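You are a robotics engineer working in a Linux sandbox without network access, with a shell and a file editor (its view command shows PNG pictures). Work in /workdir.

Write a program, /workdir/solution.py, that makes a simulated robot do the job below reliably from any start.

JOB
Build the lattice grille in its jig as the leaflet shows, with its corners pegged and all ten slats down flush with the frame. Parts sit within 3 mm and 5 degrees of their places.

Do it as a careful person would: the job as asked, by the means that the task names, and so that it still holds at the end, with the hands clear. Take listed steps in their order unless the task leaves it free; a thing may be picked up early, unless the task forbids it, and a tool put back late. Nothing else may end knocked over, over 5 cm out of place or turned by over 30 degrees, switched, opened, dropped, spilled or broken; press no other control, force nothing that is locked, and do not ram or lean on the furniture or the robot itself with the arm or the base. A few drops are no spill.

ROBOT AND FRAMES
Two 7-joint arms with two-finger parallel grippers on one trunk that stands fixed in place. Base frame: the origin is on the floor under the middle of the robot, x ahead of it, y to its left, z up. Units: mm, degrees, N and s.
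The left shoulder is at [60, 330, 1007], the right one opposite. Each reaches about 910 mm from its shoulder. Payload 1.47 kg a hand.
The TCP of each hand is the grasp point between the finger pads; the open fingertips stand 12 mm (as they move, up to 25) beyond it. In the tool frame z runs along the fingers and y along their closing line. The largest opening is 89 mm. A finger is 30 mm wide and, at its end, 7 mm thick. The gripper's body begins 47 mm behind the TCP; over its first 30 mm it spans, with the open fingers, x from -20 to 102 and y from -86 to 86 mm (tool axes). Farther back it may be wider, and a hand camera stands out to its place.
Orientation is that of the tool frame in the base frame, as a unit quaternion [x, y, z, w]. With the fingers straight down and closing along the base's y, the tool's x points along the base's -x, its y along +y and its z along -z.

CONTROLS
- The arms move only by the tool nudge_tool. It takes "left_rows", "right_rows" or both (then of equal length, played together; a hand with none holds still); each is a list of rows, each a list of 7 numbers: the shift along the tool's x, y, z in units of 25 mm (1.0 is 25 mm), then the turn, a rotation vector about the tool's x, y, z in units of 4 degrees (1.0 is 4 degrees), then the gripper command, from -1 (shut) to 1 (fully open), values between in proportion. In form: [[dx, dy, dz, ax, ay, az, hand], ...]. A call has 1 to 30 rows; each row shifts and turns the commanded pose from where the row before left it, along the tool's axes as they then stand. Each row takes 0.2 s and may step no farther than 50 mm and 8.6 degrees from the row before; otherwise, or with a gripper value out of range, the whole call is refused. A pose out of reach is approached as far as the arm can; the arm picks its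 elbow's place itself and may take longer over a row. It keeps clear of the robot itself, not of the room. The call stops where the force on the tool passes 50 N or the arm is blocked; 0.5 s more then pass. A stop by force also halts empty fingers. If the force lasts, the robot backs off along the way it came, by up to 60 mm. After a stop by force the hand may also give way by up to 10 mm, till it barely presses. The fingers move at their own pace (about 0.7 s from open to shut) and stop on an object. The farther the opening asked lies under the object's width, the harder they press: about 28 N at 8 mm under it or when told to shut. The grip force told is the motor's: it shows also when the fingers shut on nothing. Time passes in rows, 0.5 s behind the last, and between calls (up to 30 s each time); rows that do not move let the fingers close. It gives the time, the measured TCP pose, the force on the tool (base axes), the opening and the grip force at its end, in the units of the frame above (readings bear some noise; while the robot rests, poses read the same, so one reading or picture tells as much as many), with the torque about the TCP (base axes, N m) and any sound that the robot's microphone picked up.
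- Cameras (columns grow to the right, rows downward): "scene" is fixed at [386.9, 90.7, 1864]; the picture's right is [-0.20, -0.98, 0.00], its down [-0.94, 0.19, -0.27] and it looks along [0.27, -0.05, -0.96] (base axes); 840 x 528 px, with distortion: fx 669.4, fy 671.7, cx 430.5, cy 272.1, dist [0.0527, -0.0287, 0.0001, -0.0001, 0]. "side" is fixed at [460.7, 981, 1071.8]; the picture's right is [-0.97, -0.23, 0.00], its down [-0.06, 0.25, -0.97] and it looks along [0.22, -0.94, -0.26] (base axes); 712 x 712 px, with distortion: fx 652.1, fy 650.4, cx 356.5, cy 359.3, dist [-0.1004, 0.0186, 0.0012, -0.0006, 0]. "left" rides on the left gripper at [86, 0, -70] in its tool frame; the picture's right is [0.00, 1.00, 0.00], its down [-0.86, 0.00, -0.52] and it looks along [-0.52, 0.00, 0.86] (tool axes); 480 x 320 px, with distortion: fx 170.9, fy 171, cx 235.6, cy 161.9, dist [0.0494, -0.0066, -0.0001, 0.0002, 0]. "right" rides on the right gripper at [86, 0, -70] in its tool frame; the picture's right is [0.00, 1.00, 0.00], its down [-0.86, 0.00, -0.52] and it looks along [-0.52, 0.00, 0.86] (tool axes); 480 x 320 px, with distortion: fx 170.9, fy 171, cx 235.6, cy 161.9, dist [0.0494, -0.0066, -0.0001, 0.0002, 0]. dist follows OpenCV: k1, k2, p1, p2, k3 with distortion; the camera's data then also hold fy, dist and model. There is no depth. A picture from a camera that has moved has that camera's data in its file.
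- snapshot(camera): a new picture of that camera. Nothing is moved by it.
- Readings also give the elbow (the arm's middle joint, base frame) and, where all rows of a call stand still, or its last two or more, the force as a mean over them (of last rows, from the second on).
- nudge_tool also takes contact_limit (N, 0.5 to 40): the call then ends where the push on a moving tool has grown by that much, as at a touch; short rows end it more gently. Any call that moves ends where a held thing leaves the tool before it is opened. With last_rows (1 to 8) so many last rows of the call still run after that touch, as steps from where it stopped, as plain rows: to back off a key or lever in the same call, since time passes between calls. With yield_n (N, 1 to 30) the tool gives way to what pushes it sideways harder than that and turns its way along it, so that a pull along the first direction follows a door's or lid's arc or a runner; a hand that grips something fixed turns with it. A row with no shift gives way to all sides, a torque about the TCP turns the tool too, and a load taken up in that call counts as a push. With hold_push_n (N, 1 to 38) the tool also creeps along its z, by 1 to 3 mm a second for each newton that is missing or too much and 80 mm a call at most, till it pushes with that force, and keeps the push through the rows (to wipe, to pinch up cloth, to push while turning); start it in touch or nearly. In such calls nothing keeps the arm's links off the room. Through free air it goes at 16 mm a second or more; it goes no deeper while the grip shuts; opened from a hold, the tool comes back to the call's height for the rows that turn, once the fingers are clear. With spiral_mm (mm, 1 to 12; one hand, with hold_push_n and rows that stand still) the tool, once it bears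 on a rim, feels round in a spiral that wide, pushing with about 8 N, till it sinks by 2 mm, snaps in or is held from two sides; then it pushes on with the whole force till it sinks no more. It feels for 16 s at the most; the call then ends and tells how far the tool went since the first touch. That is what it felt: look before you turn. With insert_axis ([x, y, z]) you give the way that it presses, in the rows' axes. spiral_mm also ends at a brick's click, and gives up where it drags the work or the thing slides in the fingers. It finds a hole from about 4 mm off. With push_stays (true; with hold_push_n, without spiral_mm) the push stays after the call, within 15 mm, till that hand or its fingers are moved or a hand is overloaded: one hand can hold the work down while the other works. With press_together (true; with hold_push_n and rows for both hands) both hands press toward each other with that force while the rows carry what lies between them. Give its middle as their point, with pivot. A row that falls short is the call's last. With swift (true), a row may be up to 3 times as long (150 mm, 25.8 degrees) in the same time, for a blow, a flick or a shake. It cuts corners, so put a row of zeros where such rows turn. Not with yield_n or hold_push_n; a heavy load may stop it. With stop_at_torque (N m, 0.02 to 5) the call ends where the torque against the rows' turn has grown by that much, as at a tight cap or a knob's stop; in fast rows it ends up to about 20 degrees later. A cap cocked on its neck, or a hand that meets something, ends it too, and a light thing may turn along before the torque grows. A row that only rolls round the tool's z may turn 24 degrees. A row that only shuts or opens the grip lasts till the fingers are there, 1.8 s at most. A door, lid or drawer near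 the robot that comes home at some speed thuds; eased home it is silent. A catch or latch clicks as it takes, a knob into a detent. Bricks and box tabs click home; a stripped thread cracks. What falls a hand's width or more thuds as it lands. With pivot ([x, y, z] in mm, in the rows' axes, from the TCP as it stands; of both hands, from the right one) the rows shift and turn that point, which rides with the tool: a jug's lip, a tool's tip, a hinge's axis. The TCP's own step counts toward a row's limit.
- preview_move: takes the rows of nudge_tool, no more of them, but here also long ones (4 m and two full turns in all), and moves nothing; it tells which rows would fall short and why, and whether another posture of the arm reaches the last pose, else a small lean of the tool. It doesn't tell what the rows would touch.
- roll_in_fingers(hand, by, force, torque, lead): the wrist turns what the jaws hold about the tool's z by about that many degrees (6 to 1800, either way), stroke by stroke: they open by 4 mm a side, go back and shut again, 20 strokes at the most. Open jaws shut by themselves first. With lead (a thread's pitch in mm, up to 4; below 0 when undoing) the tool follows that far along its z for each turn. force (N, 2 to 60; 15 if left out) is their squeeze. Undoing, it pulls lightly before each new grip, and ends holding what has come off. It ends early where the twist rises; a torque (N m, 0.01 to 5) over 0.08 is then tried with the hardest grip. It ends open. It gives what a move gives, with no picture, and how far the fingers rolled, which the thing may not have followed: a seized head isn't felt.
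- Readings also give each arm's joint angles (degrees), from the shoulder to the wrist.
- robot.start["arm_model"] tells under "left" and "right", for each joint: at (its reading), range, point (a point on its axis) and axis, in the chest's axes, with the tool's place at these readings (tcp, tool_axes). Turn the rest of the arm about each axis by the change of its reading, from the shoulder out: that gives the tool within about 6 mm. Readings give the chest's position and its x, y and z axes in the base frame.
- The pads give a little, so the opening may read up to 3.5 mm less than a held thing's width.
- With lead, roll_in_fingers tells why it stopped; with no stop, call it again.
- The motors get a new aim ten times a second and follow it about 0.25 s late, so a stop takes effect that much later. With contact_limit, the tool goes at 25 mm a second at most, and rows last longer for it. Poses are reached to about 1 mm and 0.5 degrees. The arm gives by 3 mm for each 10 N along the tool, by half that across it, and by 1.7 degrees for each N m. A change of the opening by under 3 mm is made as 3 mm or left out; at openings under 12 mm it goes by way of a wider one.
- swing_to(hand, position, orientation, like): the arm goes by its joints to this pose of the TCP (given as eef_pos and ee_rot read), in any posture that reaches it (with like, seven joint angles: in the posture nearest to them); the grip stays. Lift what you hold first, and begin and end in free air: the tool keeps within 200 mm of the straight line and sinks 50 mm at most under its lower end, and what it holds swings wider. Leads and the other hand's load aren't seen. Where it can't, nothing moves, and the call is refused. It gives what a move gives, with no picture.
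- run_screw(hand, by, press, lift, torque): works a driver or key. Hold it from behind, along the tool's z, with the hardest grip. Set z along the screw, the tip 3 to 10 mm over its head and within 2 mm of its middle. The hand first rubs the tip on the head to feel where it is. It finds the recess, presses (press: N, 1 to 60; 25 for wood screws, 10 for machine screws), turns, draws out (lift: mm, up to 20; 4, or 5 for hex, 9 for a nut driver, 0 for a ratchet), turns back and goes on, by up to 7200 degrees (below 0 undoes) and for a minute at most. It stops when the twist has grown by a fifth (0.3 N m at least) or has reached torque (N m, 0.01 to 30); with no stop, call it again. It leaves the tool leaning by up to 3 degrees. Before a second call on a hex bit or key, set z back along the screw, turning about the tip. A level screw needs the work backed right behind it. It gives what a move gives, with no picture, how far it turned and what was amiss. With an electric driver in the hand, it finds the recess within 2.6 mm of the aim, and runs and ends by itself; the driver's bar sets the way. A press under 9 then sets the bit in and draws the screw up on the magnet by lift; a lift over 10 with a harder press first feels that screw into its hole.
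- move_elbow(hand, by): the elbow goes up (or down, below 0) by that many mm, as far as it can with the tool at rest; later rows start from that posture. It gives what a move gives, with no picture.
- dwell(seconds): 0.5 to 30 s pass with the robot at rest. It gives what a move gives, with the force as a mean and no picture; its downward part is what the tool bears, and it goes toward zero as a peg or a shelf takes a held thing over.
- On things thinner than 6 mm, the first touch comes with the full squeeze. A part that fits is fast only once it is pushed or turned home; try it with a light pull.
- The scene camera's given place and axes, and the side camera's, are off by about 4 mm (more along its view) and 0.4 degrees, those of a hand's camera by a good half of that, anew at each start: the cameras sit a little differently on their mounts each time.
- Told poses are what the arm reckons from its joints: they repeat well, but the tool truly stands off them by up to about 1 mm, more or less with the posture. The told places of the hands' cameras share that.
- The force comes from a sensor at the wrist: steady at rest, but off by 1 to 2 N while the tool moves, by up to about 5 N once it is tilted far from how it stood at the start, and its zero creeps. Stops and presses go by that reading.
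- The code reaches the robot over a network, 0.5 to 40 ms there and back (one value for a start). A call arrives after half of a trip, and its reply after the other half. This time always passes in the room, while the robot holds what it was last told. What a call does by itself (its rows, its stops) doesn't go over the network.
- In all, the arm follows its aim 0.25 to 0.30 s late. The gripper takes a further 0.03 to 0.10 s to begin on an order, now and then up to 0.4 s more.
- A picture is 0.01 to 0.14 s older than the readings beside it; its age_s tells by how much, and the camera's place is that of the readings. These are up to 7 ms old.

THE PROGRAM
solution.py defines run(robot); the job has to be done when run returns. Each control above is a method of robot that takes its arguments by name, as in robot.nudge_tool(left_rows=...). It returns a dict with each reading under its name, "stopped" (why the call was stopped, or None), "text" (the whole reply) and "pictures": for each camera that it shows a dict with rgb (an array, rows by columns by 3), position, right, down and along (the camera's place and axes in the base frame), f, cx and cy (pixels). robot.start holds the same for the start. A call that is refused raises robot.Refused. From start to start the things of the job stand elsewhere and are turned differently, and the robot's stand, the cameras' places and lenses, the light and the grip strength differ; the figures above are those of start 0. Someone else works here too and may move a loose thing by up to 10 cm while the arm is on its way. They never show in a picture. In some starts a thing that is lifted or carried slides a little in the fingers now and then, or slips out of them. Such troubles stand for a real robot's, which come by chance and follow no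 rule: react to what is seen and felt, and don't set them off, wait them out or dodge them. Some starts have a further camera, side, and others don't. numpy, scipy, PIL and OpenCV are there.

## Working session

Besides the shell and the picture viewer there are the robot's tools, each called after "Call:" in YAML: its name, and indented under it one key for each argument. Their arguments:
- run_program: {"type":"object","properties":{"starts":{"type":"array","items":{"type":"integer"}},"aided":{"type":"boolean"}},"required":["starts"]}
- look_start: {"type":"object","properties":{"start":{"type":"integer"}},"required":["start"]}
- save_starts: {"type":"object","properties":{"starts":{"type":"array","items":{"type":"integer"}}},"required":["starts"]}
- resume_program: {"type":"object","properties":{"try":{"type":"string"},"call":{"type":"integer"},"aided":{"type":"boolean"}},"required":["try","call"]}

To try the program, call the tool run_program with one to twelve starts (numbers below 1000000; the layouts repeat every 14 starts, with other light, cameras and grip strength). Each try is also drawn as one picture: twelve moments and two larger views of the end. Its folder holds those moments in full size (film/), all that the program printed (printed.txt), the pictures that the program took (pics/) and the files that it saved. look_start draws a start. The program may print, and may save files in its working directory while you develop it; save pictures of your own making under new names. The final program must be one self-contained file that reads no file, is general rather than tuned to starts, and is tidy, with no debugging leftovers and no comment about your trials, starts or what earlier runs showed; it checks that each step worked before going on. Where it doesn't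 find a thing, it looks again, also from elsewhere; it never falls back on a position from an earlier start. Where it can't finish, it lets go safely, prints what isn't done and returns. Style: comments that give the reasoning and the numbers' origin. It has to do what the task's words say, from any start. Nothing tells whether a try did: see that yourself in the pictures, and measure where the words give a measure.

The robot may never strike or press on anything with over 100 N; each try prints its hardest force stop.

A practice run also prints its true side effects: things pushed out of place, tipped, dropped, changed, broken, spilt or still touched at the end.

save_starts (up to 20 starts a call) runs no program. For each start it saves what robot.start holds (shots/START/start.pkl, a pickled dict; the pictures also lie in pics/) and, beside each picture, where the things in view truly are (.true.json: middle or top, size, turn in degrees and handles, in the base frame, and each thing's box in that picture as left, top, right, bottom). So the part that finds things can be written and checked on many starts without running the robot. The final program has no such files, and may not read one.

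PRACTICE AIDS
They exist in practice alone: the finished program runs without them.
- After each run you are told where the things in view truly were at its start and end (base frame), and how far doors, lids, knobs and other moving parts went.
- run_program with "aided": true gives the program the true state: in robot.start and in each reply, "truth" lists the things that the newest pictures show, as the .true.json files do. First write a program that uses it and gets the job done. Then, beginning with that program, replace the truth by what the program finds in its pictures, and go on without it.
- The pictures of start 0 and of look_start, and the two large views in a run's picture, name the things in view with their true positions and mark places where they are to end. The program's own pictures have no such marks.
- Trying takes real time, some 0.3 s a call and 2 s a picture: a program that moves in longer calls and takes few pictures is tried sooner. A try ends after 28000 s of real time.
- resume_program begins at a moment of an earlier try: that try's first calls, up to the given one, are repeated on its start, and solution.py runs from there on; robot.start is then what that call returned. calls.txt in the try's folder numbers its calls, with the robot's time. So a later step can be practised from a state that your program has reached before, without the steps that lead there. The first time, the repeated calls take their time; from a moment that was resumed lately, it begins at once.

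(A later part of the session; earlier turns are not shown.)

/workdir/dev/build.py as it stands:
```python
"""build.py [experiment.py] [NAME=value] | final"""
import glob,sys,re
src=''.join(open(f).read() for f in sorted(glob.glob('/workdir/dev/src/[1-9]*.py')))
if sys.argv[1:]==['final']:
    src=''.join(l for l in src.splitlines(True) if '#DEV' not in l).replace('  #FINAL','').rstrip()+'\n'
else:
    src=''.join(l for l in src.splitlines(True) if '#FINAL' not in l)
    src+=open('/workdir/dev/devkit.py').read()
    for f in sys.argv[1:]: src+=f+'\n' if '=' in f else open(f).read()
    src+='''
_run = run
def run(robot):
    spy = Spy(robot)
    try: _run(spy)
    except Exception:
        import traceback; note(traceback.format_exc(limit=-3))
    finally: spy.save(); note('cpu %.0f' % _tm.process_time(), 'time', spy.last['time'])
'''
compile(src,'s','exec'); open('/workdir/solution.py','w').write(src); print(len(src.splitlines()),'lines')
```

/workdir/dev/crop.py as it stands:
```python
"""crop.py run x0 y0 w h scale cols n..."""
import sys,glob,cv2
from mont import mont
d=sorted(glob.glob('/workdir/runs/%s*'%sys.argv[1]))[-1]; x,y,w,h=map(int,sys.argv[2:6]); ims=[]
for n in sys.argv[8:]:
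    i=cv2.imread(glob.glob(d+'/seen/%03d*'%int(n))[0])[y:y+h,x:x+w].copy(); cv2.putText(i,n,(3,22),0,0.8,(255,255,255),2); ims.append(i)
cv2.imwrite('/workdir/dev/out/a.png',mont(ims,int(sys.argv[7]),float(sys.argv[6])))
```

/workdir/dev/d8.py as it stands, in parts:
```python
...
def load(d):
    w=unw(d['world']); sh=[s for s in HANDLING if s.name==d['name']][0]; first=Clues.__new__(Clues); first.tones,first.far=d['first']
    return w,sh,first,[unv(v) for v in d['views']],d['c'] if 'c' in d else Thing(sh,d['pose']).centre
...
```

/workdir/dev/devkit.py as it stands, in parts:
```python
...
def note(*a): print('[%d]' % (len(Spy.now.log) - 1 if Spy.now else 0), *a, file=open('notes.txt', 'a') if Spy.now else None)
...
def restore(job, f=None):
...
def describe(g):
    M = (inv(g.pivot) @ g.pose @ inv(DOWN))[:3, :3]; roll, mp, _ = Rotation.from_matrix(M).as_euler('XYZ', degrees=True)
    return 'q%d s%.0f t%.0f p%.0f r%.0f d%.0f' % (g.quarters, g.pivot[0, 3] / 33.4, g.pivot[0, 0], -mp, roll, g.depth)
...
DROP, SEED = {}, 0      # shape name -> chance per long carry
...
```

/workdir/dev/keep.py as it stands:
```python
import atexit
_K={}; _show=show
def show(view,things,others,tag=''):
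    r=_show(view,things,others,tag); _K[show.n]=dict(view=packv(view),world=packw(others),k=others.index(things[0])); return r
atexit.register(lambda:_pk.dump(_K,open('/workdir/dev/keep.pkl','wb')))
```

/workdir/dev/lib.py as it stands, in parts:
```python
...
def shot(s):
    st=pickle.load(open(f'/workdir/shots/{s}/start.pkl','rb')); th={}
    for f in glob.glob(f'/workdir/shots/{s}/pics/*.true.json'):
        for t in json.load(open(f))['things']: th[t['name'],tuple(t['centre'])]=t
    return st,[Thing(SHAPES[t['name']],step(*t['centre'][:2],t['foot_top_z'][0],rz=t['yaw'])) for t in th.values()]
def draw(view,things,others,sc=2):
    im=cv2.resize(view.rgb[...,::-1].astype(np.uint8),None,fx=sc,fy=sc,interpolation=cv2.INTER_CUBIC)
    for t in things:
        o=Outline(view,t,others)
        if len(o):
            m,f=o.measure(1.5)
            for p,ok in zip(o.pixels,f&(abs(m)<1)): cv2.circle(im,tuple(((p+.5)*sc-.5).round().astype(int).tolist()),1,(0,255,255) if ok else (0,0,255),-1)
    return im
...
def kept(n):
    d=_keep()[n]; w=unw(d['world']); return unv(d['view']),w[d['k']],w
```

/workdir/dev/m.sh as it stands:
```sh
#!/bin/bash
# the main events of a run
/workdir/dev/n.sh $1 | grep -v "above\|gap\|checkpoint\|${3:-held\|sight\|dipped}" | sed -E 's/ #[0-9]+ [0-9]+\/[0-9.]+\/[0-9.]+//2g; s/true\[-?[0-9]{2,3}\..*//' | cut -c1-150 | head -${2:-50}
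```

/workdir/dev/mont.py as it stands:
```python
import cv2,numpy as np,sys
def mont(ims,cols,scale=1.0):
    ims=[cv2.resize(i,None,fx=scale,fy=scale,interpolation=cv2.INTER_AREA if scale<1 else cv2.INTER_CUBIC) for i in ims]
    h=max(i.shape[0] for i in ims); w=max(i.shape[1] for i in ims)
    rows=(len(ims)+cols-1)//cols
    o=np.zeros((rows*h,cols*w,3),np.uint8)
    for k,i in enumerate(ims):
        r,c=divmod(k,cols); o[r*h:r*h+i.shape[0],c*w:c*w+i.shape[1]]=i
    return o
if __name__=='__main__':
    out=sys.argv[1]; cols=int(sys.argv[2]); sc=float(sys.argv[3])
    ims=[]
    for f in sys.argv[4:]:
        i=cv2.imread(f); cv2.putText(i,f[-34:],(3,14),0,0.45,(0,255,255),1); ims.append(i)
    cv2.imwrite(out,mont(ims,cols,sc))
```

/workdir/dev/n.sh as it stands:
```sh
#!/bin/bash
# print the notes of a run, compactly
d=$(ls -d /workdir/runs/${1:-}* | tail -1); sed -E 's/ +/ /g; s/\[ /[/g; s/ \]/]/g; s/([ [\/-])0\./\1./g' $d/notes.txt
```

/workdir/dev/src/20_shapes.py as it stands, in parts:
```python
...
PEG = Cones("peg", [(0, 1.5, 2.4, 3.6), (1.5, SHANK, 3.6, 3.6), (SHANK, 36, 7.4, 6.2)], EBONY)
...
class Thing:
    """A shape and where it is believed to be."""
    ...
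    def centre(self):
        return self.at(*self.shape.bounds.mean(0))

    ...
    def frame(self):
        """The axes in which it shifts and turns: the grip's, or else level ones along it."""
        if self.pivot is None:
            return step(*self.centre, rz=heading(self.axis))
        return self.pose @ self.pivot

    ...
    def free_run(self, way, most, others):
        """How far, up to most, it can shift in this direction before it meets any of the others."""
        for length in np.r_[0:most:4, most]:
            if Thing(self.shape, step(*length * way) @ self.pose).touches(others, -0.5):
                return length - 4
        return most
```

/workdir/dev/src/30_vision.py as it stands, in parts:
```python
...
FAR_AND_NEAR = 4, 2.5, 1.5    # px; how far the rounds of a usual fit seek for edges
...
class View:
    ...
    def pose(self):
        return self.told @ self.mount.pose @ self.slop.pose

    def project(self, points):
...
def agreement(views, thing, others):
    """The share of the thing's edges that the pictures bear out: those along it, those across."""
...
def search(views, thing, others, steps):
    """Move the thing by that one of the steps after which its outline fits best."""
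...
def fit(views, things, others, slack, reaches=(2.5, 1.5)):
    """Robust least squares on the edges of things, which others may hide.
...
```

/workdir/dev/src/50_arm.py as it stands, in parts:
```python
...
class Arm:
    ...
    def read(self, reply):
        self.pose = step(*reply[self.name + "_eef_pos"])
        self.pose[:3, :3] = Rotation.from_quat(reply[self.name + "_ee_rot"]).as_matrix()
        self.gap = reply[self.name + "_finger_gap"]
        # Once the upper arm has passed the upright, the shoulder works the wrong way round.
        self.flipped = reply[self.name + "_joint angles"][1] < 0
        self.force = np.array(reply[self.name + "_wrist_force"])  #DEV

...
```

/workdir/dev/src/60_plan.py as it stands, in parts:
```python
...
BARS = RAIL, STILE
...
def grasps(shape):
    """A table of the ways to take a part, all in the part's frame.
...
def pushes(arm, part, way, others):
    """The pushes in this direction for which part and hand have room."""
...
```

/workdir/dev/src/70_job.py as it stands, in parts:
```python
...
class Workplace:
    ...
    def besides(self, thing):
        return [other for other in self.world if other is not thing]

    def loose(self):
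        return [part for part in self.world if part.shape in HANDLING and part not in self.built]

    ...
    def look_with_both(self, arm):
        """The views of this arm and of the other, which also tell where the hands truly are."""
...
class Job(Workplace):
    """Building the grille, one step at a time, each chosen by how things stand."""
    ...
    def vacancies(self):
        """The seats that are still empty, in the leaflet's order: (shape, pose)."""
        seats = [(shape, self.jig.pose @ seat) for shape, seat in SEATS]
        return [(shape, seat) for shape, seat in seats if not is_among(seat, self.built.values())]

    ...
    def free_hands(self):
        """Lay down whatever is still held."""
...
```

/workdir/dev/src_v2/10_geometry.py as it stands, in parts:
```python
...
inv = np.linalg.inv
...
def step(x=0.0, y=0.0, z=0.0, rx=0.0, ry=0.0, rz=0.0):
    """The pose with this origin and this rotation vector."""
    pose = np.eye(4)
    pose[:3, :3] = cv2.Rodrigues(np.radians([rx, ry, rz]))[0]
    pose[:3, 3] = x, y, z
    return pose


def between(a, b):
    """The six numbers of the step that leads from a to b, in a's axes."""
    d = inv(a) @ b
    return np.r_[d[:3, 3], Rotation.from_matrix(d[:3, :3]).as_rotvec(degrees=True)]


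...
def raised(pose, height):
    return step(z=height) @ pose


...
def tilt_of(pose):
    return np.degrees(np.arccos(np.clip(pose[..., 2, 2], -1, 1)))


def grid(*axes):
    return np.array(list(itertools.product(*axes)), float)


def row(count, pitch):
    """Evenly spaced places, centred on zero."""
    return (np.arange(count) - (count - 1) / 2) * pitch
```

View /workdir/dev/out/a.png

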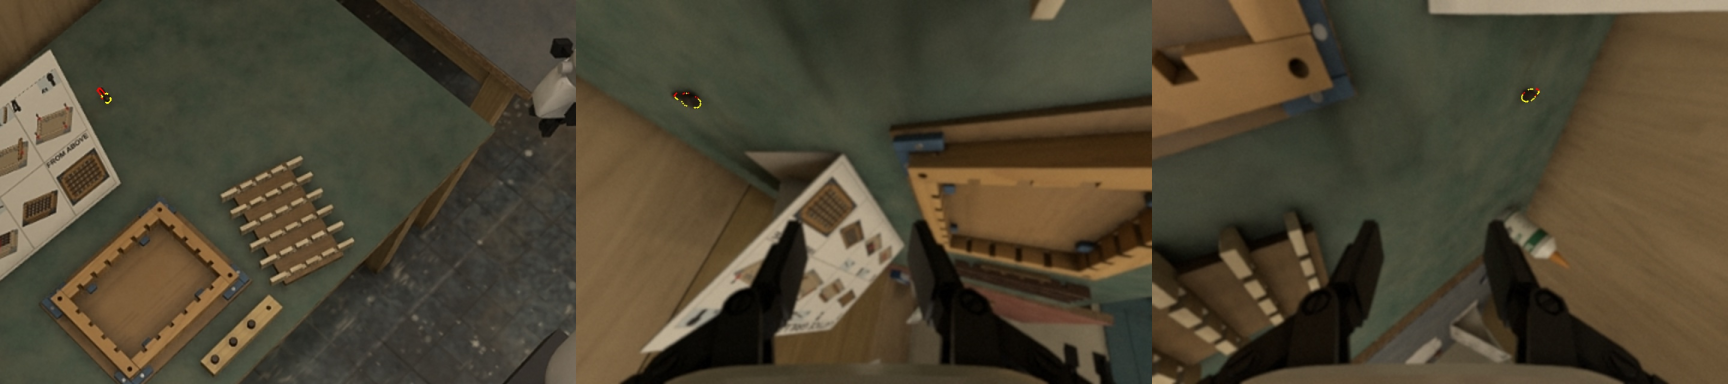

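```bash
cd /workdir/dev && cat >> devkit.py <<'E'
_build = Job.build
def _go_on(self):
    while True:
        try: return _build(self)
        except Trouble as t:
            shape, seat = self.vacancies()[0]
            if not DROP or shape in BARS: raise
            note('GAVE UP ON ONE', t); self.free_hands(); self.lost = []
            for p in self.loose():
                if p in self.strays and p.shape is shape: self.built[p] = step(z=-1000)
            self.built[Thing(shape, seat)] = seat
Job.build = _go_on
_print = print
def print(*a, **k):
    if not (DROP and str(a[0]).startswith('Setback')): _print(*a, **k)
E
python build.py "DROP={'peg':1}" UPTO=8 SEED=3
```

```text
1977 lines
```

Call:
run_program:
  starts: [4,5,9]
  aided: true

```text
start 4: the program ran to its end; ended at 999 s after 448 calls; force stops 0; side effects: grille peg on the floor; picture: runs/024_start4/film.png
truly, at the start (base frame, mm): long frame rail middle [736.0, 212.0, 754.0], turned -1.0 degrees; short frame stile middle [812.0, -329.0, 754.0], turned -93.0 degrees; long frame rail middle [780.0, 288.0, 754.0], turned 12.0 degrees; short frame stile middle [911.0, -221.0, 754.0], turned -95.0 degrees; maple slat middle [556.0, -291.0, 758.0], turned -79.0 degrees; maple slat middle [594.0, -284.0, 758.0], turned -79.0 degrees; maple slat middle [631.0, -277.0, 758.0], turned -79.0 degrees; maple slat middle [668.0, -270.0, 758.0], turned -79.0 degrees; maple slat middle [706.0, -262.0, 758.0], turned -79.0 degrees; maple slat middle [743.0, -255.0, 758.0], turned -79.0 degrees; walnut slat middle [736.0, 479.0, 758.0], turned 8.0 degrees; walnut slat middle [741.0, 441.0, 758.0], turned 8.0 degrees; walnut slat middle [746.0, 404.0, 758.0], turned 8.0 degrees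; walnut slat middle [751.0, 366.0, 758.0], turned 8.0 degrees; corner peg middle [562.0, 81.0, 761.0], turned -88.0 degrees; corner peg middle [563.0, 35.0, 761.0], turned -88.0 degrees
truly, at the end (base frame, mm): long frame rail middle [827.0, 20.0, 763.0], turned 90.0 degrees; short frame stile middle [735.0, 145.0, 763.0], turned -180.0 degrees; long frame rail middle [644.0, 19.0, 763.0], turned -90.0 degrees; short frame stile middle [735.0, -105.0, 763.0], turned 0.0 degrees; maple slat middle [556.0, -291.0, 758.0], turned -79.0 degrees; maple slat middle [594.0, -284.0, 758.0], turned -79.0 degrees; maple slat middle [631.0, -277.0, 758.0], turned -79.0 degrees; maple slat middle [668.0, -270.0, 758.0], turned -79.0 degrees; maple slat middle [706.0, -262.0, 758.0], turned -79.0 degrees; maple slat middle [743.0, -255.0, 758.0], turned -79.0 degrees; walnut slat middle [736.0, 479.0, 758.0], turned 8.0 degrees; walnut slat middle [741.0, 441.0, 758.0], turned 8.0 degrees; walnut slat middle [746.0, 404.0, 758.0], turned 8.0 degrees; walnut slat middle [751.0, 366.0, 758.0], turned 8.0 degrees; corner peg middle [562.0, 81.0, 761.0], turned -88.0 degrees; corner peg middle [563.0, 35.0, 761.0], turned -88.0 degrees
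  return _methods._mean(a, axis=axis, dtype=dtype,
  ret = um.true_divide(

start 5: the program ran to its end; ended at 1446 s after 662 calls; force stops 0; side effects: none; picture: runs/024_start5/film.png
truly, at the start (base frame, mm): long frame rail middle [673.0, 220.0, 754.0], turned -6.0 degrees; short frame stile middle [802.0, -318.0, 754.0], turned -79.0 degrees; long frame rail middle [695.0, 284.0, 754.0], turned -2.0 degrees; short frame stile middle [923.0, -288.0, 754.0], turned -78.0 degrees; maple slat middle [538.0, -257.0, 758.0], turned -88.0 degrees; maple slat middle [576.0, -256.0, 758.0], turned -88.0 degrees; maple slat middle [614.0, -255.0, 758.0], turned -88.0 degrees; maple slat middle [652.0, -254.0, 758.0], turned -88.0 degrees; maple slat middle [690.0, -253.0, 758.0], turned -88.0 degrees; maple slat middle [728.0, -252.0, 758.0], turned -88.0 degrees; walnut slat middle [644.0, 460.0, 758.0], turned 5.0 degrees; walnut slat middle [648.0, 422.0, 758.0], turned 5.0 degrees; walnut slat middle [651.0, 385.0, 758.0], turned 5.0 degrees; walnut slat middle [655.0, 347.0, 758.0], turned 5.0 degrees; corner peg middle [564.0, 28.0, 761.0], turned -99.0 degrees; corner peg middle [557.0, -17.0, 761.0], turned -99.0 degrees
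truly, at the end (base frame, mm): long frame rail middle [827.0, 19.0, 763.0], turned 90.0 degrees; short frame stile middle [735.0, 144.0, 763.0], turned 180.0 degrees; long frame rail middle [644.0, 19.0, 763.0], turned -90.0 degrees; short frame stile middle [735.0, -106.0, 763.0], turned 0.0 degrees; maple slat middle [538.0, -257.0, 758.0], turned -88.0 degrees; maple slat middle [576.0, -256.0, 758.0], turned -88.0 degrees; maple slat middle [614.0, -255.0, 758.0], turned -88.0 degrees; maple slat middle [652.0, -254.0, 758.0], turned -88.0 degrees; maple slat middle [690.0, -253.0, 758.0], turned -88.0 degrees; maple slat middle [728.0, -252.0, 758.0], turned -88.0 degrees; walnut slat middle [644.0, 460.0, 758.0], turned 5.0 degrees; walnut slat middle [648.0, 422.0, 758.0], turned 5.0 degrees; walnut slat middle [651.0, 385.0, 758.0], turned 5.0 degrees; walnut slat middle [655.0, 347.0, 758.0], turned 5.0 degrees; corner peg middle [564.0, 28.0, 761.0], turned -99.0 degrees; corner peg middle [644.0, -106.0, 771.0], turned -159.0 degrees

start 9: the program ran to its end; ended at 1801 s after 856 calls; force stops 0; side effects: none; picture: runs/024_start9/film.png
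truly, at the start (base frame, mm): long frame rail middle [682.0, 224.0, 754.0], turned 4.0 degrees; short frame stile middle [811.0, -299.0, 754.0], turned -86.0 degrees; long frame rail middle [719.0, 283.0, 754.0], turned 1.0 degrees; short frame stile middle [900.0, -301.0, 754.0], turned -89.0 degrees; maple slat middle [559.0, -311.0, 758.0], turned -88.0 degrees; maple slat middle [597.0, -310.0, 758.0], turned -88.0 degrees; maple slat middle [635.0, -308.0, 758.0], turned -88.0 degrees; maple slat middle [673.0, -307.0, 758.0], turned -88.0 degrees; maple slat middle [711.0, -305.0, 758.0], turned -88.0 degrees; maple slat middle [749.0, -304.0, 758.0], turned -88.0 degrees; walnut slat middle [669.0, 449.0, 758.0], turned 5.0 degrees; walnut slat middle [672.0, 411.0, 758.0], turned 5.0 degrees; walnut slat middle [675.0, 374.0, 758.0], turned 5.0 degrees; walnut slat middle [679.0, 336.0, 758.0], turned 5.0 degrees; corner peg middle [551.0, 47.0, 761.0], turned -85.0 degrees; corner peg middle [554.0, 1.0, 761.0], turned -85.0 degrees
truly, at the end (base frame, mm): long frame rail middle [826.0, 20.0, 763.0], turned 90.0 degrees; short frame stile middle [735.0, 145.0, 763.0], turned 180.0 degrees; long frame rail middle [643.0, 20.0, 763.0], turned -90.0 degrees; short frame stile middle [735.0, -105.0, 763.0], turned 0.0 degrees; maple slat middle [559.0, -311.0, 758.0], turned -88.0 degrees; maple slat middle [597.0, -310.0, 758.0], turned -88.0 degrees; maple slat middle [635.0, -308.0, 758.0], turned -88.0 degrees; maple slat middle [673.0, -307.0, 758.0], turned -88.0 degrees; maple slat middle [711.0, -305.0, 758.0], turned -88.0 degrees; maple slat middle [749.0, -304.0, 758.0], turned -88.0 degrees; walnut slat middle [669.0, 449.0, 758.0], turned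 5.0 degrees; walnut slat middle [672.0, 411.0, 758.0], turned 5.0 degrees; walnut slat middle [675.0, 374.0, 758.0], turned 5.0 degrees; walnut slat middle [679.0, 336.0, 758.0], turned 5.0 degrees; corner peg middle [550.0, 47.0, 761.0], turned -86.0 degrees; corner peg middle [596.0, -101.0, 749.0], turned 104.0 degrees
```

```bash
cd /workdir/dev && for s in 4 5 9; do echo == $s; ./m.sh 024_start$s 400 | grep -v "placed\|seat \(rail\|stile\)\|d18" | cut -c1-110 | head -48; done
```

```text
== 4
[22] STOP row 12 touch
[42] STOP row 11 touch
[43] jig [735.26 20.25 740.42 . -. -.04] [array([.68, 1.73, -3.31, .14, -.02, .01]), array([.9 , 2.09, -1.67, 
[46] survey #1 252/.98/.08
[96] TROUBLE the rail is not where it was
[109] locate rail True [698.4 266.19 753.87] yaw 11 tilt 0 [[.88, .99, .95], [.86, .84, .58]] #16 176/1.00/.09
[165] STOP row 4 ( touch
[170] push right [-49.79 4.6 .] lean 46 38
[192] locate stile True [868.03 -219.63 753.66] yaw -89 tilt 1 [[.92, .98, .93], [.93, .88, .68]] #41 234/.95/
[192] push right [.81 -49.99 .] lean 30 30
[212] locate stile True [868.68 -270.01 754.12] yaw -89 tilt 0 [[.91, .95, .96], [.91, .83, .68]] #46 258/.95/
[212] push right [-24.99 -.54 .] lean 30 30
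[232] locate stile True [853.58 -270.02 754.12] yaw -89 tilt 1 [[.9, .97, .95], [.91, .8, .64]] #51 249/.94/.1
[263] pick right q0 s0 t1 p25 r-0 d10 1.5
[273] seat peg right tilt .0
[273] TEST DROP peg 5 13
[275] TROUBLE the peg has slipped out of the fingers
[289] locate peg True [684.01 -72.76 754.99] yaw 26 tilt 83 [.84, .72] #67 72/.57/.49 
[289] pick left q3 s0 t-0 p20 r-14 d5 262.6
[294] STOP row 2 ( touch
[297] STOP row 4 ( touch
[297] TROUBLE the peg has something in the fingers' way
[312] locate peg True [683.95 -72.83 756.26] yaw 28 tilt 94 [.91, .79] #73 69/.72/.55 
[312] pick left q3 s0 t-0 p15 r-7 d5 258.5
[320] STOP row 3 ( touch
[320] TROUBLE the peg has something in the fingers' way
[334] locate peg True [683.53 -73.04 754.89] yaw 25 tilt 83 [.95, .87] #79 72/.54/.71 
[334] pick left q3 s0 t-0 p25 r-14 d5 278.1
[342] STOP row 3 ( touch
[342] TROUBLE the peg has something in the fingers' way
[355] locate peg True [683.47 -74.09 755.44] yaw 24 tilt 87 [.95, .82] #85 57/.74/.60 
[355] TROUBLE a peg lies where no hand can get at it
[355] GAVE UP ON ONE a peg lies where no hand can get at it
[355] pick left q0 s0 t1 p20 r0 d10 1.0
[365] seat peg left tilt .0
[365] TEST DROP peg 2 14
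[366] THUD
[367] TROUBLE the peg has slipped out of the fingers
[382] locate peg False [674.37 -79.71 761.37] yaw 19 tilt 152 [.2, .16] #91 32/.47/.75 
[393] locate peg False [625.89 144.99 782.41] yaw 104 tilt 73 [.0, .0] #95 66/.55/.68 #97 - #98 - 
[405] locate peg False [679.82 -80.85 750.88] yaw -169 tilt 70 [.03, .03] #99 13/.54/.38 #100 - 
[415] locate peg False [828.5 81.84 690.69] yaw 77 tilt 168 [-.13, -.15] #103 - #104 - #105 - #106 - 
[426] locate peg False [839.66 -88.49 758.96] yaw -52 tilt 125 [-.08, -.15] #107 - #108 1/.00/1.31 #109 - #110
[448] Traceback (most recent call last):
 File "solution.py", line 1560, in locate
 guess(wide[:1] + close, part, within=60)
 ~~~~~^^^^^^^^^^^^^^^^^^^^^^^^^^^^^^^^^^^
 File "solution.py", line 758, in guess
== 5
[22] STOP row 6 ( touch
[42] STOP row 11 touch
[43] jig [734.17 18.8 744.27 -. -. .09] [array([-1.66, 2.24, -2.92, -.13, .29, -.28]), array([2.13, .25, -10.6
[47] survey #1 309/.95/.08
[134] STOP row 18 touch
[138] swung right [-41.6, 7.8, -1.0, 119.2, .3, 53.0, .0] [-.14 -.01 1.1 .11 -.04 .2]
[169] push right [-48.86 -10.61 .] lean 48 38
[191] locate stile True [875.74 -305.75 753.16] yaw -55 tilt 2 [[1.01, .94, .44], [.95, .84, .27]] #37 291/.70
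[221] pick right q0 s0 t1 p25 r-0 d10 1.5
[231] seat peg right tilt .0
[231] TEST DROP peg 3 12
[233] TROUBLE the peg has slipped out of the fingers
[247] locate peg True [581.01 -137.53 746.82] yaw -0 tilt 82 [.73, .49] #53 61/.48/.59 
[247] pick right q3 s0 t-0 p10 r-0 d5 254.7
[256] TROUBLE the peg has to be laid down and taken anew
[259] STOP row 9 ( touch
[275] locate peg True [699.36 6.03 754.1] yaw 97 tilt 76 [.75, .4] #59 55/.38/.88 
[275] pick left q3 s-0 t0 p15 r-0 d8 248.9
[281] TROUBLE the peg is not where it was
[295] locate peg True [699.15 6.82 754.29] yaw 94 tilt 76 [.76, .46] #65 55/.31/.78 
[295] pick right q3 s-0 t-0 p25 r-0 d8 249.9
[305] TROUBLE the peg has to be laid down and taken anew
[308] STOP row 7 ( touch
[325] locate peg True [704.7 3.79 756.05] yaw 89 tilt 81 [.82, .61] #71 79/.41/.71 
[325] pick right q3 s-0 t-0 p15 r-0 d8 248.4
[335] TROUBLE the peg has to be laid down and taken anew
[338] STOP row 7 ( touch
[356] locate peg True [711.26 17.27 746.18] yaw -171 tilt 13 [.47, .48] #77 15/.60/.77 
[356] pick right q0 s0 t1 p25 r0 d8 9.8
[366] seat peg right tilt .0
[371] TROUBLE the peg can't be made out in the fingers
[375] STOP row 9 ( touch
[391] locate peg True [698.58 42.59 755.12] yaw -5 tilt 83 [.81, .62] #85 66/.48/.40 
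[391] pick left q3 s-0 t-0 p10 r7 d8 251.2
[400] TROUBLE the peg has to be laid down and taken anew
[403] STOP row 8 ( touch
[422] locate peg True [712.68 20.88 756.88] yaw -88 tilt 76 [.75, .52] #91 69/.46/.84 
[422] pick left q1 s0 t-0 p-15 r0 d5 97.9
[431] hand over left q0 s0 t1 p25 r-0 d10 [677.04 47. 894.92 93.81 -103.53 40.33]
[447] taken [.18 .28 -.3 -.13 .09 .07]
[448] seat peg right tilt .0
[453] seat peg right tilt .0
[475] pick right q0 s0 t1 p25 r-0 d10 1.5
[485] seat peg right tilt .0
[485] TEST DROP peg 5 12
[487] TROUBLE the peg has slipped out of the fingers
[501] locate peg True [691.94 -76.52 755.72] yaw -3 tilt 83 [.74, .62] #109 66/.33/.11 
[501] TROUBLE a peg lies where no hand can get at it
== 9
[22] STOP row 11 touch
[42] STOP row 10 touch
[43] jig [734.25 20.33 740.27 -. -. -.02] [array([.77, -.16, 3.35, -.09, -.12, -.18]), array([.74, -.99, -3.61
[47] survey #1 364/.98/.11
[58] TROUBLE the rail has slipped out of the fingers
[73] locate rail True [671.61 231.76 753.51] yaw -5 tilt 0 [[.97, .99, .92], [.96, .99, .92]] #4 219/.98/.48 t
[177] push right [-50. -.42 .] lean 40 36
[199] locate stile True [849.68 -297.83 754.3] yaw -90 tilt 0 [[.87, .99, .95], [.88, .92, .67]] #41 265/.94/.
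[229] pick right q0 s0 t1 p25 r-0 d10 1.5
[239] seat peg right tilt .0
[239] TEST DROP peg 6 14
[241] TROUBLE the peg has slipped out of the fingers
[255] locate peg True [619. -154.05 747.77] yaw 141 tilt 84 [.71, .46] #57 86/.67/.52 
[255] pick right q1 s-0 t0 p10 r0 d8 87.7
[261] TROUBLE the peg is not where it was
[275] locate peg True [619.08 -154.19 747.74] yaw 140 tilt 84 [.7, .4] #63 86/.63/.46 
[275] pick right q1 s-0 t-0 p5 r-0 d8 88.2
[285] hand over right q0 s0 t-0 p10 r-0 d10 [674.81 -4.83 897. -102.36 -91.29 -32.23]
[291] TROUBLE the peg can't be made out in the fingers
[293] THUD
[307] locate peg True [714.9 25.25 754.16] yaw 159 tilt 81 [.83, .59] #71 82/.39/.43 
[307] pick left q1 s0 t0 p15 r-0 d5 95.2
[316] hand over left q0 s0 t1 p25 r-0 d10 [677.06 48.65 890.92 105.12 95.46 -45.97]
[322] TROUBLE the peg can't be made out in the fingers
[327] STOP row 8 ( touch
[345] locate peg True [710.97 28.41 754.77] yaw 87 tilt 82 [.86, .58] #79 78/.51/.31 
[345] pick left q1 s-0 t0 p15 r-0 d8 88.3
[354] hand over left q0 s0 t1 p25 r-0 d10 [676.84 46.53 889.79 105.12 95.46 -45.97]
[361] TROUBLE the peg can't be made out in the fingers
[366] STOP row 7 ( touch
[383] locate peg True [710.72 32.43 754.05] yaw 91 tilt 79 [.81, .53] #87 80/.70/.65 
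[383] pick left q1 s0 t0 p30 r0 d5 96.9
[393] hand over left q0 s0 t1 p25 r-0 d10 [611.63 47.6 888.39 93.73 110.7 -52.03]
[404] TROUBLE the peg can't be made out in the fingers
[409] STOP row 8 ( touch
[428] locate peg True [709.14 24.92 754.61] yaw 89 tilt 83 [.87, .62] #97 78/.53/.33 
[428] pick left q1 s-0 t-0 p-15 r0 d8 90.2
[438] hand over left q0 s0 t1 p25 r-0 d10 [676.84 46.53 889.79 93.94 -103.44 40.38]
[453] taken [.64 .77 -.78 .11 -.22 .06]
[454] seat peg right tilt .0
[477] pick left q0 s0 t1 p20 r0 d10 1.0
[487] seat peg left tilt .0
[487] TEST DROP peg 6 14
[489] TROUBLE the peg has slipped out of the fingers
[503] locate peg True [732.79 62.05 755.39] yaw -107 tilt 85 [.83, .56] #113 70/.66/.25 
[503] pick right q1 s-0 t0 p30 r0 d8 89.6
[513] hand over right q0 s0 t1 p20 r0 d10 [617.41 -4.61 889.96 -110.35 110.94 62.56]
[528] taken [.36 -.22 .38 .03 -.08 .04]
```

```bash
cd /workdir/dev && cat > q.py <<'E'
from lib import *
for s in (5,4):
  L=pickle.load(open(f'/workdir/runs/024_start{s}/log.pkl','rb'))
  for i in (20,21,22,23,41,42,43):
    n,k,r=L[i]; h='left' if i<30 else 'right'; print(s,i,n,r[h+'_eef_pos'],r[h+'_wrist_force'],r[h+'_joint angles'],(r['stopped'] or '')[:60])
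exec(open('devkit.py').read())
class R: start=L[0][2]
job=Job(R); restore(job,'/workdir/runs/024_start5/cp501.pkl'); part=[p for p in job.loose() if p in job.strays][0]; others=job.besides(part)
print(part.centre,part.axis)
for turn in range(0,360,45):
    way=(part.frame@step(rz=turn))[:3,0]
    print(turn,Thing(part.shape, raised(part.pose, 3)).free_run(way,110,others),[len(list(pushes(a,part,way,others))) for a in job.arms])
E
timeout 300 python q.py; ./m.sh 024_start9 400 | grep -v "placed\|seat \|touch" | tail -n +42 | cut -c1-90 | head -40
```

```text
5 20 nudge_tool [675.2, 63.7, 840.3] [-0.2, 0.0, 0.2] [13.8, 48.7, 15.4, 67.8, -12.3, 65.1, 5.9] 
5 21 nudge_tool [674.4, 63.3, 785.4] [-0.2, -0.2, 0.5] [12.9, 52.8, 16.4, 70.1, -14.8, 59.1, 7.1] 
5 22 nudge_tool [676.3, 63.9, 782.5] [1.8, -0.3, 0.0] [12.9, 53.4, 16.3, 69.7, -14.8, 58.9, 7.0] stopped in row 6 (left hand): the force on the tool changed 
5 23 dwell [675.8, 63.5, 783.0] [1.2, 0.8, 0.7] [13.0, 53.2, 16.3, 69.8, -14.9, 58.9, 7.0] 
5 41 nudge_tool [677.9, -16.4, 785.5] [-0.3, -0.1, -0.1] [12.2, 61.7, 28.5, 57.5, -27.2, 66.8, 11.4] 
5 42 nudge_tool [677.7, -16.5, 773.8] [-0.6, -0.1, 0.5] [12.4, 62.7, 28.1, 57.6, -27.4, 65.7, 11.5] stopped in row 11 (right hand): the force on the tool change
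5 43 dwell [677.8, -16.4, 773.8] [-0.6, 0.0, 0.4] [12.4, 62.7, 28.1, 57.5, -27.4, 65.7, 11.5] 
4 20 nudge_tool [688.4, 63.1, 841.7] [0.1, 0.2, 0.1] [5.8, 55.4, 31.7, 60.6, -27.1, 70.7, 11.8] 
4 21 nudge_tool [688.3, 62.0, 786.5] [0.2, -0.1, 0.1] [5.2, 59.6, 32.0, 62.8, -30.0, 65.1, 13.1] 
4 22 nudge_tool [688.6, 62.5, 774.6] [-0.2, 0.0, 0.8] [5.3, 60.6, 31.5, 63.0, -30.2, 64.0, 13.2] stopped in row 12 (left hand): the force on the tool changed
4 23 dwell [688.7, 62.5, 774.7] [-0.3, 0.1, 0.3] [5.3, 60.6, 31.5, 63.0, -30.2, 63.9, 13.2] 
4 41 nudge_tool [690.0, -18.3, 786.1] [0.4, 0.0, 0.1] [36.4, 63.2, -21.3, 52.1, 20.7, 67.8, -7.9] 
4 42 nudge_tool [690.0, -18.4, 774.4] [0.4, 0.1, 0.7] [36.3, 64.2, -21.0, 52.2, 20.8, 66.6, -8.0] stopped in row 11 (right hand): the force on the tool change
4 43 dwell [690.0, -18.4, 774.4] [0.4, 0.0, 0.3] [36.3, 64.1, -21.0, 52.3, 20.8, 66.6, -8.0] 
[489] TROUBLE the peg has slipped out of the fingers
[503] locate peg True [732.79 62.05 755.39] yaw -107 tilt 85 [.83, .56] #113 70/.66/.25 
[503] pick right q1 s-0 t0 p30 r0 d8 89.6
[513] hand over right q0 s0 t1 p20 r0 d10 [617.41 -4.61 889.96 -110.35 110.94 62.56]
[528] taken [.36 -.22 .38 .03 -.08 .04]
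[550] pick left q0 s0 t1 p10 r0 d10 .0
[561] TEST DROP peg 5 13
[563] TROUBLE the peg has slipped out of the fingers
[578] locate peg True [591.55 -52.84 747.48] yaw -75 tilt 80 [.63, .43] #129 71/.76/.30 tr
[578] push right [.04 20. .] lean 0 0
[600] locate peg True [593.32 -39.04 747.2] yaw -91 tilt 84 [.69, .41] #134 72/.88/.28 tru
[600] pick left q3 s-0 t-0 p10 r7 d10 243.7
[607] TROUBLE the peg is not where it was
[620] locate peg True [593.43 -38.97 747.43] yaw -90 tilt 86 [.68, .42] #140 72/.78/.29 tr
[620] pick left q3 s-0 t0 p5 r0 d10 240.6
[627] TROUBLE the peg is not where it was
[642] locate peg True [593.81 -38.6 747.32] yaw -90 tilt 77 [.7, .44] #146 66/.83/.29 true
[642] pick left q3 s-0 t-0 p-0 r7 d10 245.3
[652] TROUBLE the peg has to be laid down and taken anew
[671] locate peg True [709.68 22.94 754.17] yaw -85 tilt 82 [.86, .61] #152 59/.63/.43 tru
[671] pick left q1 s0 t0 p10 r0 d5 94.7
[680] hand over left q0 s0 t1 p10 r0 d10 [612.39 48.64 892.63 93.73 110.7 -52.03]
[686] TROUBLE the peg can't be made out in the fingers
[710] locate peg True [708.19 28.41 754.72] yaw 81 tilt 85 [.9, .64] #160 70/.49/.41 true[
[710] pick left q1 s-0 t0 p10 r0 d8 87.6
[719] hand over left q0 s0 t1 p10 r0 d10 [612.29 46.63 891.3 93.73 110.7 -52.03]
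[726] TROUBLE the peg can't be made out in the fingers
[749] locate peg True [712.26 27.65 754.54] yaw 83 tilt 82 [.9, .66] #168 70/.70/.36 true[
[749] pick left q1 s-0 t0 p30 r0 d8 89.8
[758] hand over left q0 s0 t-1 p15 r-0 d10 [676.69 45.18 893.43 114.36 99.91 -28.95]
[765] TROUBLE the peg can't be made out in the fingers
[785] locate peg True [710.33 25. 753.97] yaw 91 tilt 77 [.84, .56] #176 86/.53/.45 true[.
[785] pick left q1 s0 t0 p25 r-0 d5 96.6
[794] hand over left q0 s0 t1 p10 r0 d10 [611.49 47.75 895.28 101.72 115.56 -33.71]
[810] taken [-.67 -.21 -.14 .21 .32 -.3]
[843] TROUBLE the peg is not in its seat
[856] locate peg True [596.25 -99.5 750.28] yaw -171 tilt 100 [.71, .58] #193 45/.76/.56 t
[856] TROUBLE a peg lies where no hand can get at it
[856] GAVE UP ON ONE a peg lies where no hand can get at it
[856] cpu 213 time 1801.5Traceback (most recent call last):
  File "/workdir/dev/q.py", line 8, in <module>
    job=Job(R); restore(job,'/workdir/runs/024_start5/cp501.pkl'); part=[p for p in job.loose() if p in job.strays][0]; others=job.besides(part)
                                                                        ~~~~~~~~~~~~~~~~~~~~~~~~~~~~~~~~~~~~~~~~~~~^^^
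IndexError: list index out of range
```

```bash
cd /workdir/dev && cat > q.py <<'E'
from lib import *
exec(open('devkit.py').read())
class R: start=shot(0)[0]
for f in ('024_start5/cp501','024_start4/cp355','024_start9/cp856'):
  job=Job(R); restore(job,f'/workdir/runs/{f}.pkl'); part=[p for p in job.world if p in job.strays and p.shape is PEG and tilt_of(p.pose)>30][0]; others=job.besides(part)
  print(part.centre,part.axis,[(turn,int(Thing(part.shape, raised(part.pose, 3)).free_run((part.frame@step(rz=turn))[:3,0],110,others)),[len(list(pushes(a,part,(part.frame@step(rz=turn))[:3,0],others))) for a in job.arms]) for turn in range(0,360,45)])
E
timeout 300 python q.py; ./n.sh 024_start9 | awk -F'[][]' '$2>=794 && $2<=843' | cut -c1-120
```

```text
[691.94 -76.52 755.72] [ 0.99 -0.05  0.13] [(0, -4, [0, 0]), (45, -4, [0, 0]), (90, -4, [0, 0]), (135, -4, [0, 0]), (180, -4, [0, 0]), (225, -4, [0, 0]), (270, -4, [0, 0]), (315, -4, [0, 0])]
[683.47 -74.09 755.44] [0.91 0.41 0.05] [(0, 110, [0, 0]), (45, 110, [0, 0]), (90, 20, [0, 0]), (135, 8, [0, 0]), (180, 12, [0, 0]), (225, 8, [0, 0]), (270, 8, [0, 0]), (315, 24, [0, 0])]
[596.25 -99.5  750.28] [-0.97 -0.15 -0.17] [(0, -4, [0, 0]), (45, -4, [0, 0]), (90, -4, [0, 0]), (135, -4, [0, 0]), (180, -4, [0, 0]), (225, -4, [0, 0]), (270, -4, [0, 0]), (315, -4, [0, 0])]
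[794] hand over left q0 s0 t1 p10 r0 d10 [611.49 47.75 895.28 101.72 115.56 -33.71]
[802] held [5.97 .7 -3.31 .04 7.73 -.14] #182 6/.67/.28 #183 17/.88/.13 [. .68]
[806] held [.54 -.57 .09 -.01 -4.26 .07] #184 4/.50/.75 #185 36/.67/.61 [.43 .59]
[808] gap 14.8 [.1 -.3 -.3]
[810] taken [-.67 -.21 -.14 .21 .32 -.3]
[811] seat peg right tilt .0
[816] held [-2.23 .84 -1.4 .19 .32 .] #186 47/.62/.48 #187 12/.58/.19 [.61 .45]
[821] above [-.18 -.18 27.41 .05 -.12 -.11]
[826] dipped [-.42 .09 18.9 .01 -.02 -.1] [.2 -.1 -.2]
[827] STOP row 3 ( touch
[832] placed [-1.35 .28 2.8 -.04 -.12 -.] #188 18/.17/1.04 #189 36/.06/.42 [. .14] [.1 .] true[-45.42 3.36 -24.87] y104 
[843] placed [.42 .94 4.49 .03 .08 .] #190 38/.08/.54 #191 32/.03/.65 #192 38/.05/.34 [. .11] [. .04] [. .07] true[-47.2
[843] TROUBLE the peg is not in its seat
[843] == checkpoint 843 built 6
```

```bash
cd /workdir/dev && python crop.py 024_start9 230 60 500 400 0.85 4 185 186 187 189
```

```text
(no output)
```

View /workdir/dev/out/a.png

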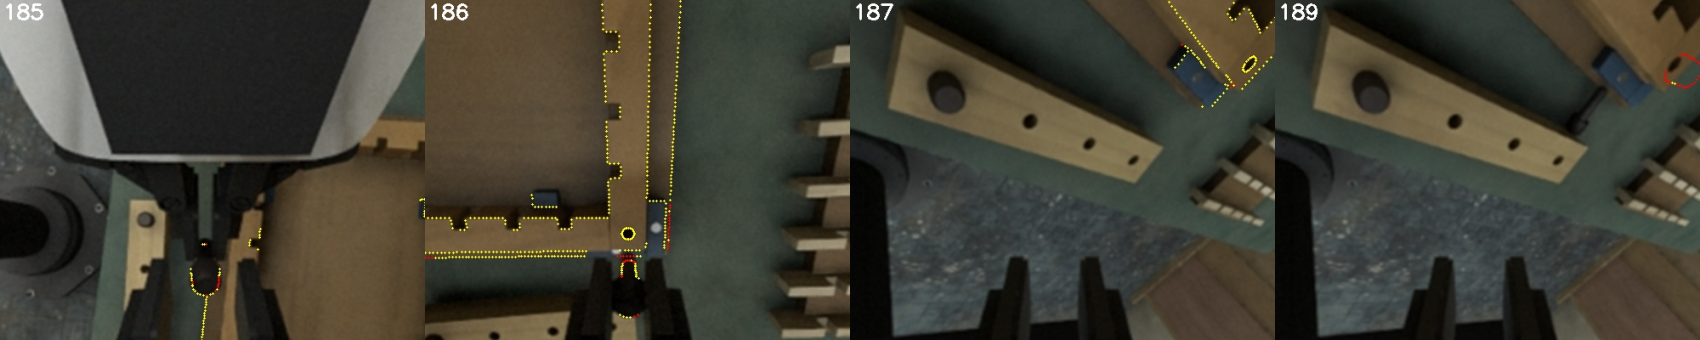

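```bash
cd /workdir/dev && timeout 560 python replay.py 024_start9 keep.py | tail -2; cat > q.py <<'E'
from lib import *
_SHn={}
K=pickle.load(open('keep.pkl','rb')); print(max(K))
ims=[]
for n in (184,186):
    v1,p,w=kept(n); v2,_,_=kept(n+1); hand=v1.screens[1 if n==186 else 0].pose
    g=grasps(PEG); k=np.argmin(abs(g.hold-inv(p.pose)@hand).sum((1,2))); p.pivot=g[k].pivot; p0=p.pose
    for rng in (5,13):
        p.pose=p0; b=p.frame
        search([v1,v2],p,w,grid(row(17,1.5),[0],row(11,1.5),[0],row(rng,5),[0])); fit([v1,v2],[p],w,{p:[2,1,2,2,3,.5]},FAR_AND_NEAR)
        print(n,rng,between(b,p.frame),agreement([v1],p,w),agreement([v2],p,w))
    for v in v1,v2:
        c=v.project(p.centre[None])[0]*5; ims.append(cv2.getRectSubPix(cv2.convertScaleAbs(draw(v,[p],w,5),alpha=1.8),(400,400),tuple(map(float,c))))
cv2.imwrite('out/a.png',mont(ims,4))
E
timeout 100 python q.py
```

```text
Setback: the rail has slipped out of the fingers.
3Traceback (most recent call last):
  File "/workdir/dev/replay.py", line 23, in <module>
    try: run(Spy(Replay()))
         ~~~^^^^^^^^^^^^^^^
  File "/workdir/dev/src/70_job.py", line 583, in run
    job.build()
    ~~~~~~~~~^^
  File "/workdir/dev/devkit.py", line 78, in _go_on
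    try: return _build(self)
                ~~~~~~^^^^^^
  File "/workdir/dev/src/70_job.py", line 556, in build
    self.advance()
    ~~~~~~~~~~~~^^
  File "/workdir/dev/src/70_job.py", line 526, in advance
    self.strays.add(self.locate())
                    ~~~~~~~~~~~^^
  File "/workdir/dev/src/70_job.py", line 278, in locate
    note('locate', part.shape.name, there, part.centre, 'yaw %.0f tilt %.0f' % (heading(part.axis), tilt_of(part.pose)), part.worth, *[show(c.view, [part], self.world) for c in wide[:1] + close], truth(part))  #DEV
                                                                                                                                       ~~~~^^^^^^^^^^^^^^^^^^^^^^^^^^^^
  File "<string>", line 4, in show
ValueError: <__main__.Thing object at 0x7fb3d295a660> is not in list
Traceback (most recent call last):
  File "/workdir/dev/q.py", line 6, in <module>
    v1,p,w=kept(n); v2,_,_=kept(n+1); hand=v1.screens[1 if n==186 else 0].pose
           ~~~~^^^
  File "/workdir/dev/lib.py", line 28, in kept
    d=_keep()[n]; w=unw(d['world']); return unv(d['view']),w[d['k']],w
      ~~~~~~~^^^
KeyError: 184
```

View /workdir/dev/out/a.png

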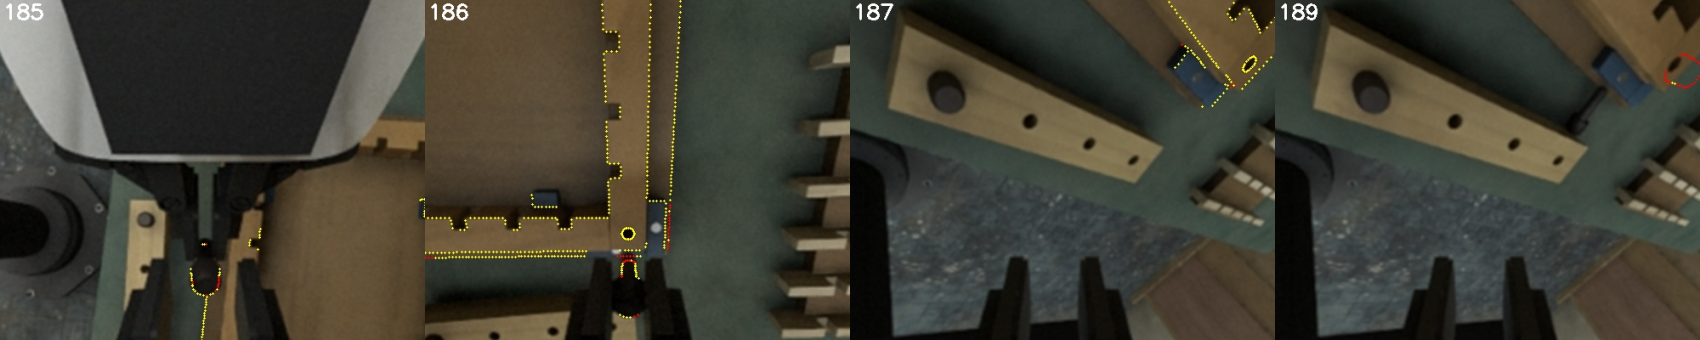

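```bash
cd /workdir/dev && cat > q.py <<'E'
from lib import *
exec(open('devkit.py').read())
L=pickle.load(open('/workdir/runs/024_start9/log.pkl','rb'))
class R:
    start=L[0][2]; i=0
    def snapshot(camera): return next(r for n,k,r in L[R.i-1:R.i+1] if k.get('camera')==camera)
    def dwell(seconds): return L[R.i-2][2]
job=Job(R); restore(job,'/workdir/runs/024_start9/cp785.pkl'); p=[p for p in job.loose() if p in job.strays][0]; w=job.world
ims=[]; g=grasps(PEG)
for R.i,arm,d in ((802,job.arms[0],'q1 s0 t0 p25 r0 d5'),(806,job.arms[0],'q1 s0 t0 p25 r0 d5'),(816,job.arms[1],'q0 s0 t1 p10 r0 d10')):
    gr=next(x for x in g if describe(x).replace('-0','0')==d)
    V=job.look_with_both(arm); p.pivot=gr.pivot
    for rng in (5,13):
        p.pose=arm.bias@arm.pose@inv(gr.hold); b=p.frame
        search(V,p,w,grid(row(17,1.5),[0],row(11,1.5),[0],row(rng,5),[0])); fit(V,[p],w,{p:[2,1,2,2,3,.5]},FAR_AND_NEAR)
        print(R.i,rng,between(b,p.frame),*[agreement([v],p,w) for v in V])
    for v in V:
        c=v.project(p.centre[None])[0]*5; ims.append(cv2.getRectSubPix(cv2.convertScaleAbs(draw(v,[p],w,5),alpha=1.8),(300,400),tuple(map(float,c))))
cv2.imwrite('out/a.png',mont(ims,6))
E
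timeout 100 python q.py
```

```text
802 5 [ 5.97  0.71 -3.31  0.04  7.73 -0.14] [0.   0.36] [0.   0.68]
802 13 [-0.59  0.71 -0.69  0.03  9.37 -0.11] [0.   0.42] [0.   0.64]
806 5 [11.17  0.69 -6.52  0.04  1.31 -0.07] [0. 0.] [0.71 0.48]
806 13 [11.17  0.69 -6.52  0.04  1.31 -0.07] [0. 0.] [0.71 0.48]
816 5 [-2.33  0.81 -1.5   0.23  0.26  0.  ] [0.62 0.42] [0.33 0.29]
816 13 [-2.33  0.81 -1.5   0.23  0.26  0.  ] [0.62 0.42] [0.33 0.29]
```

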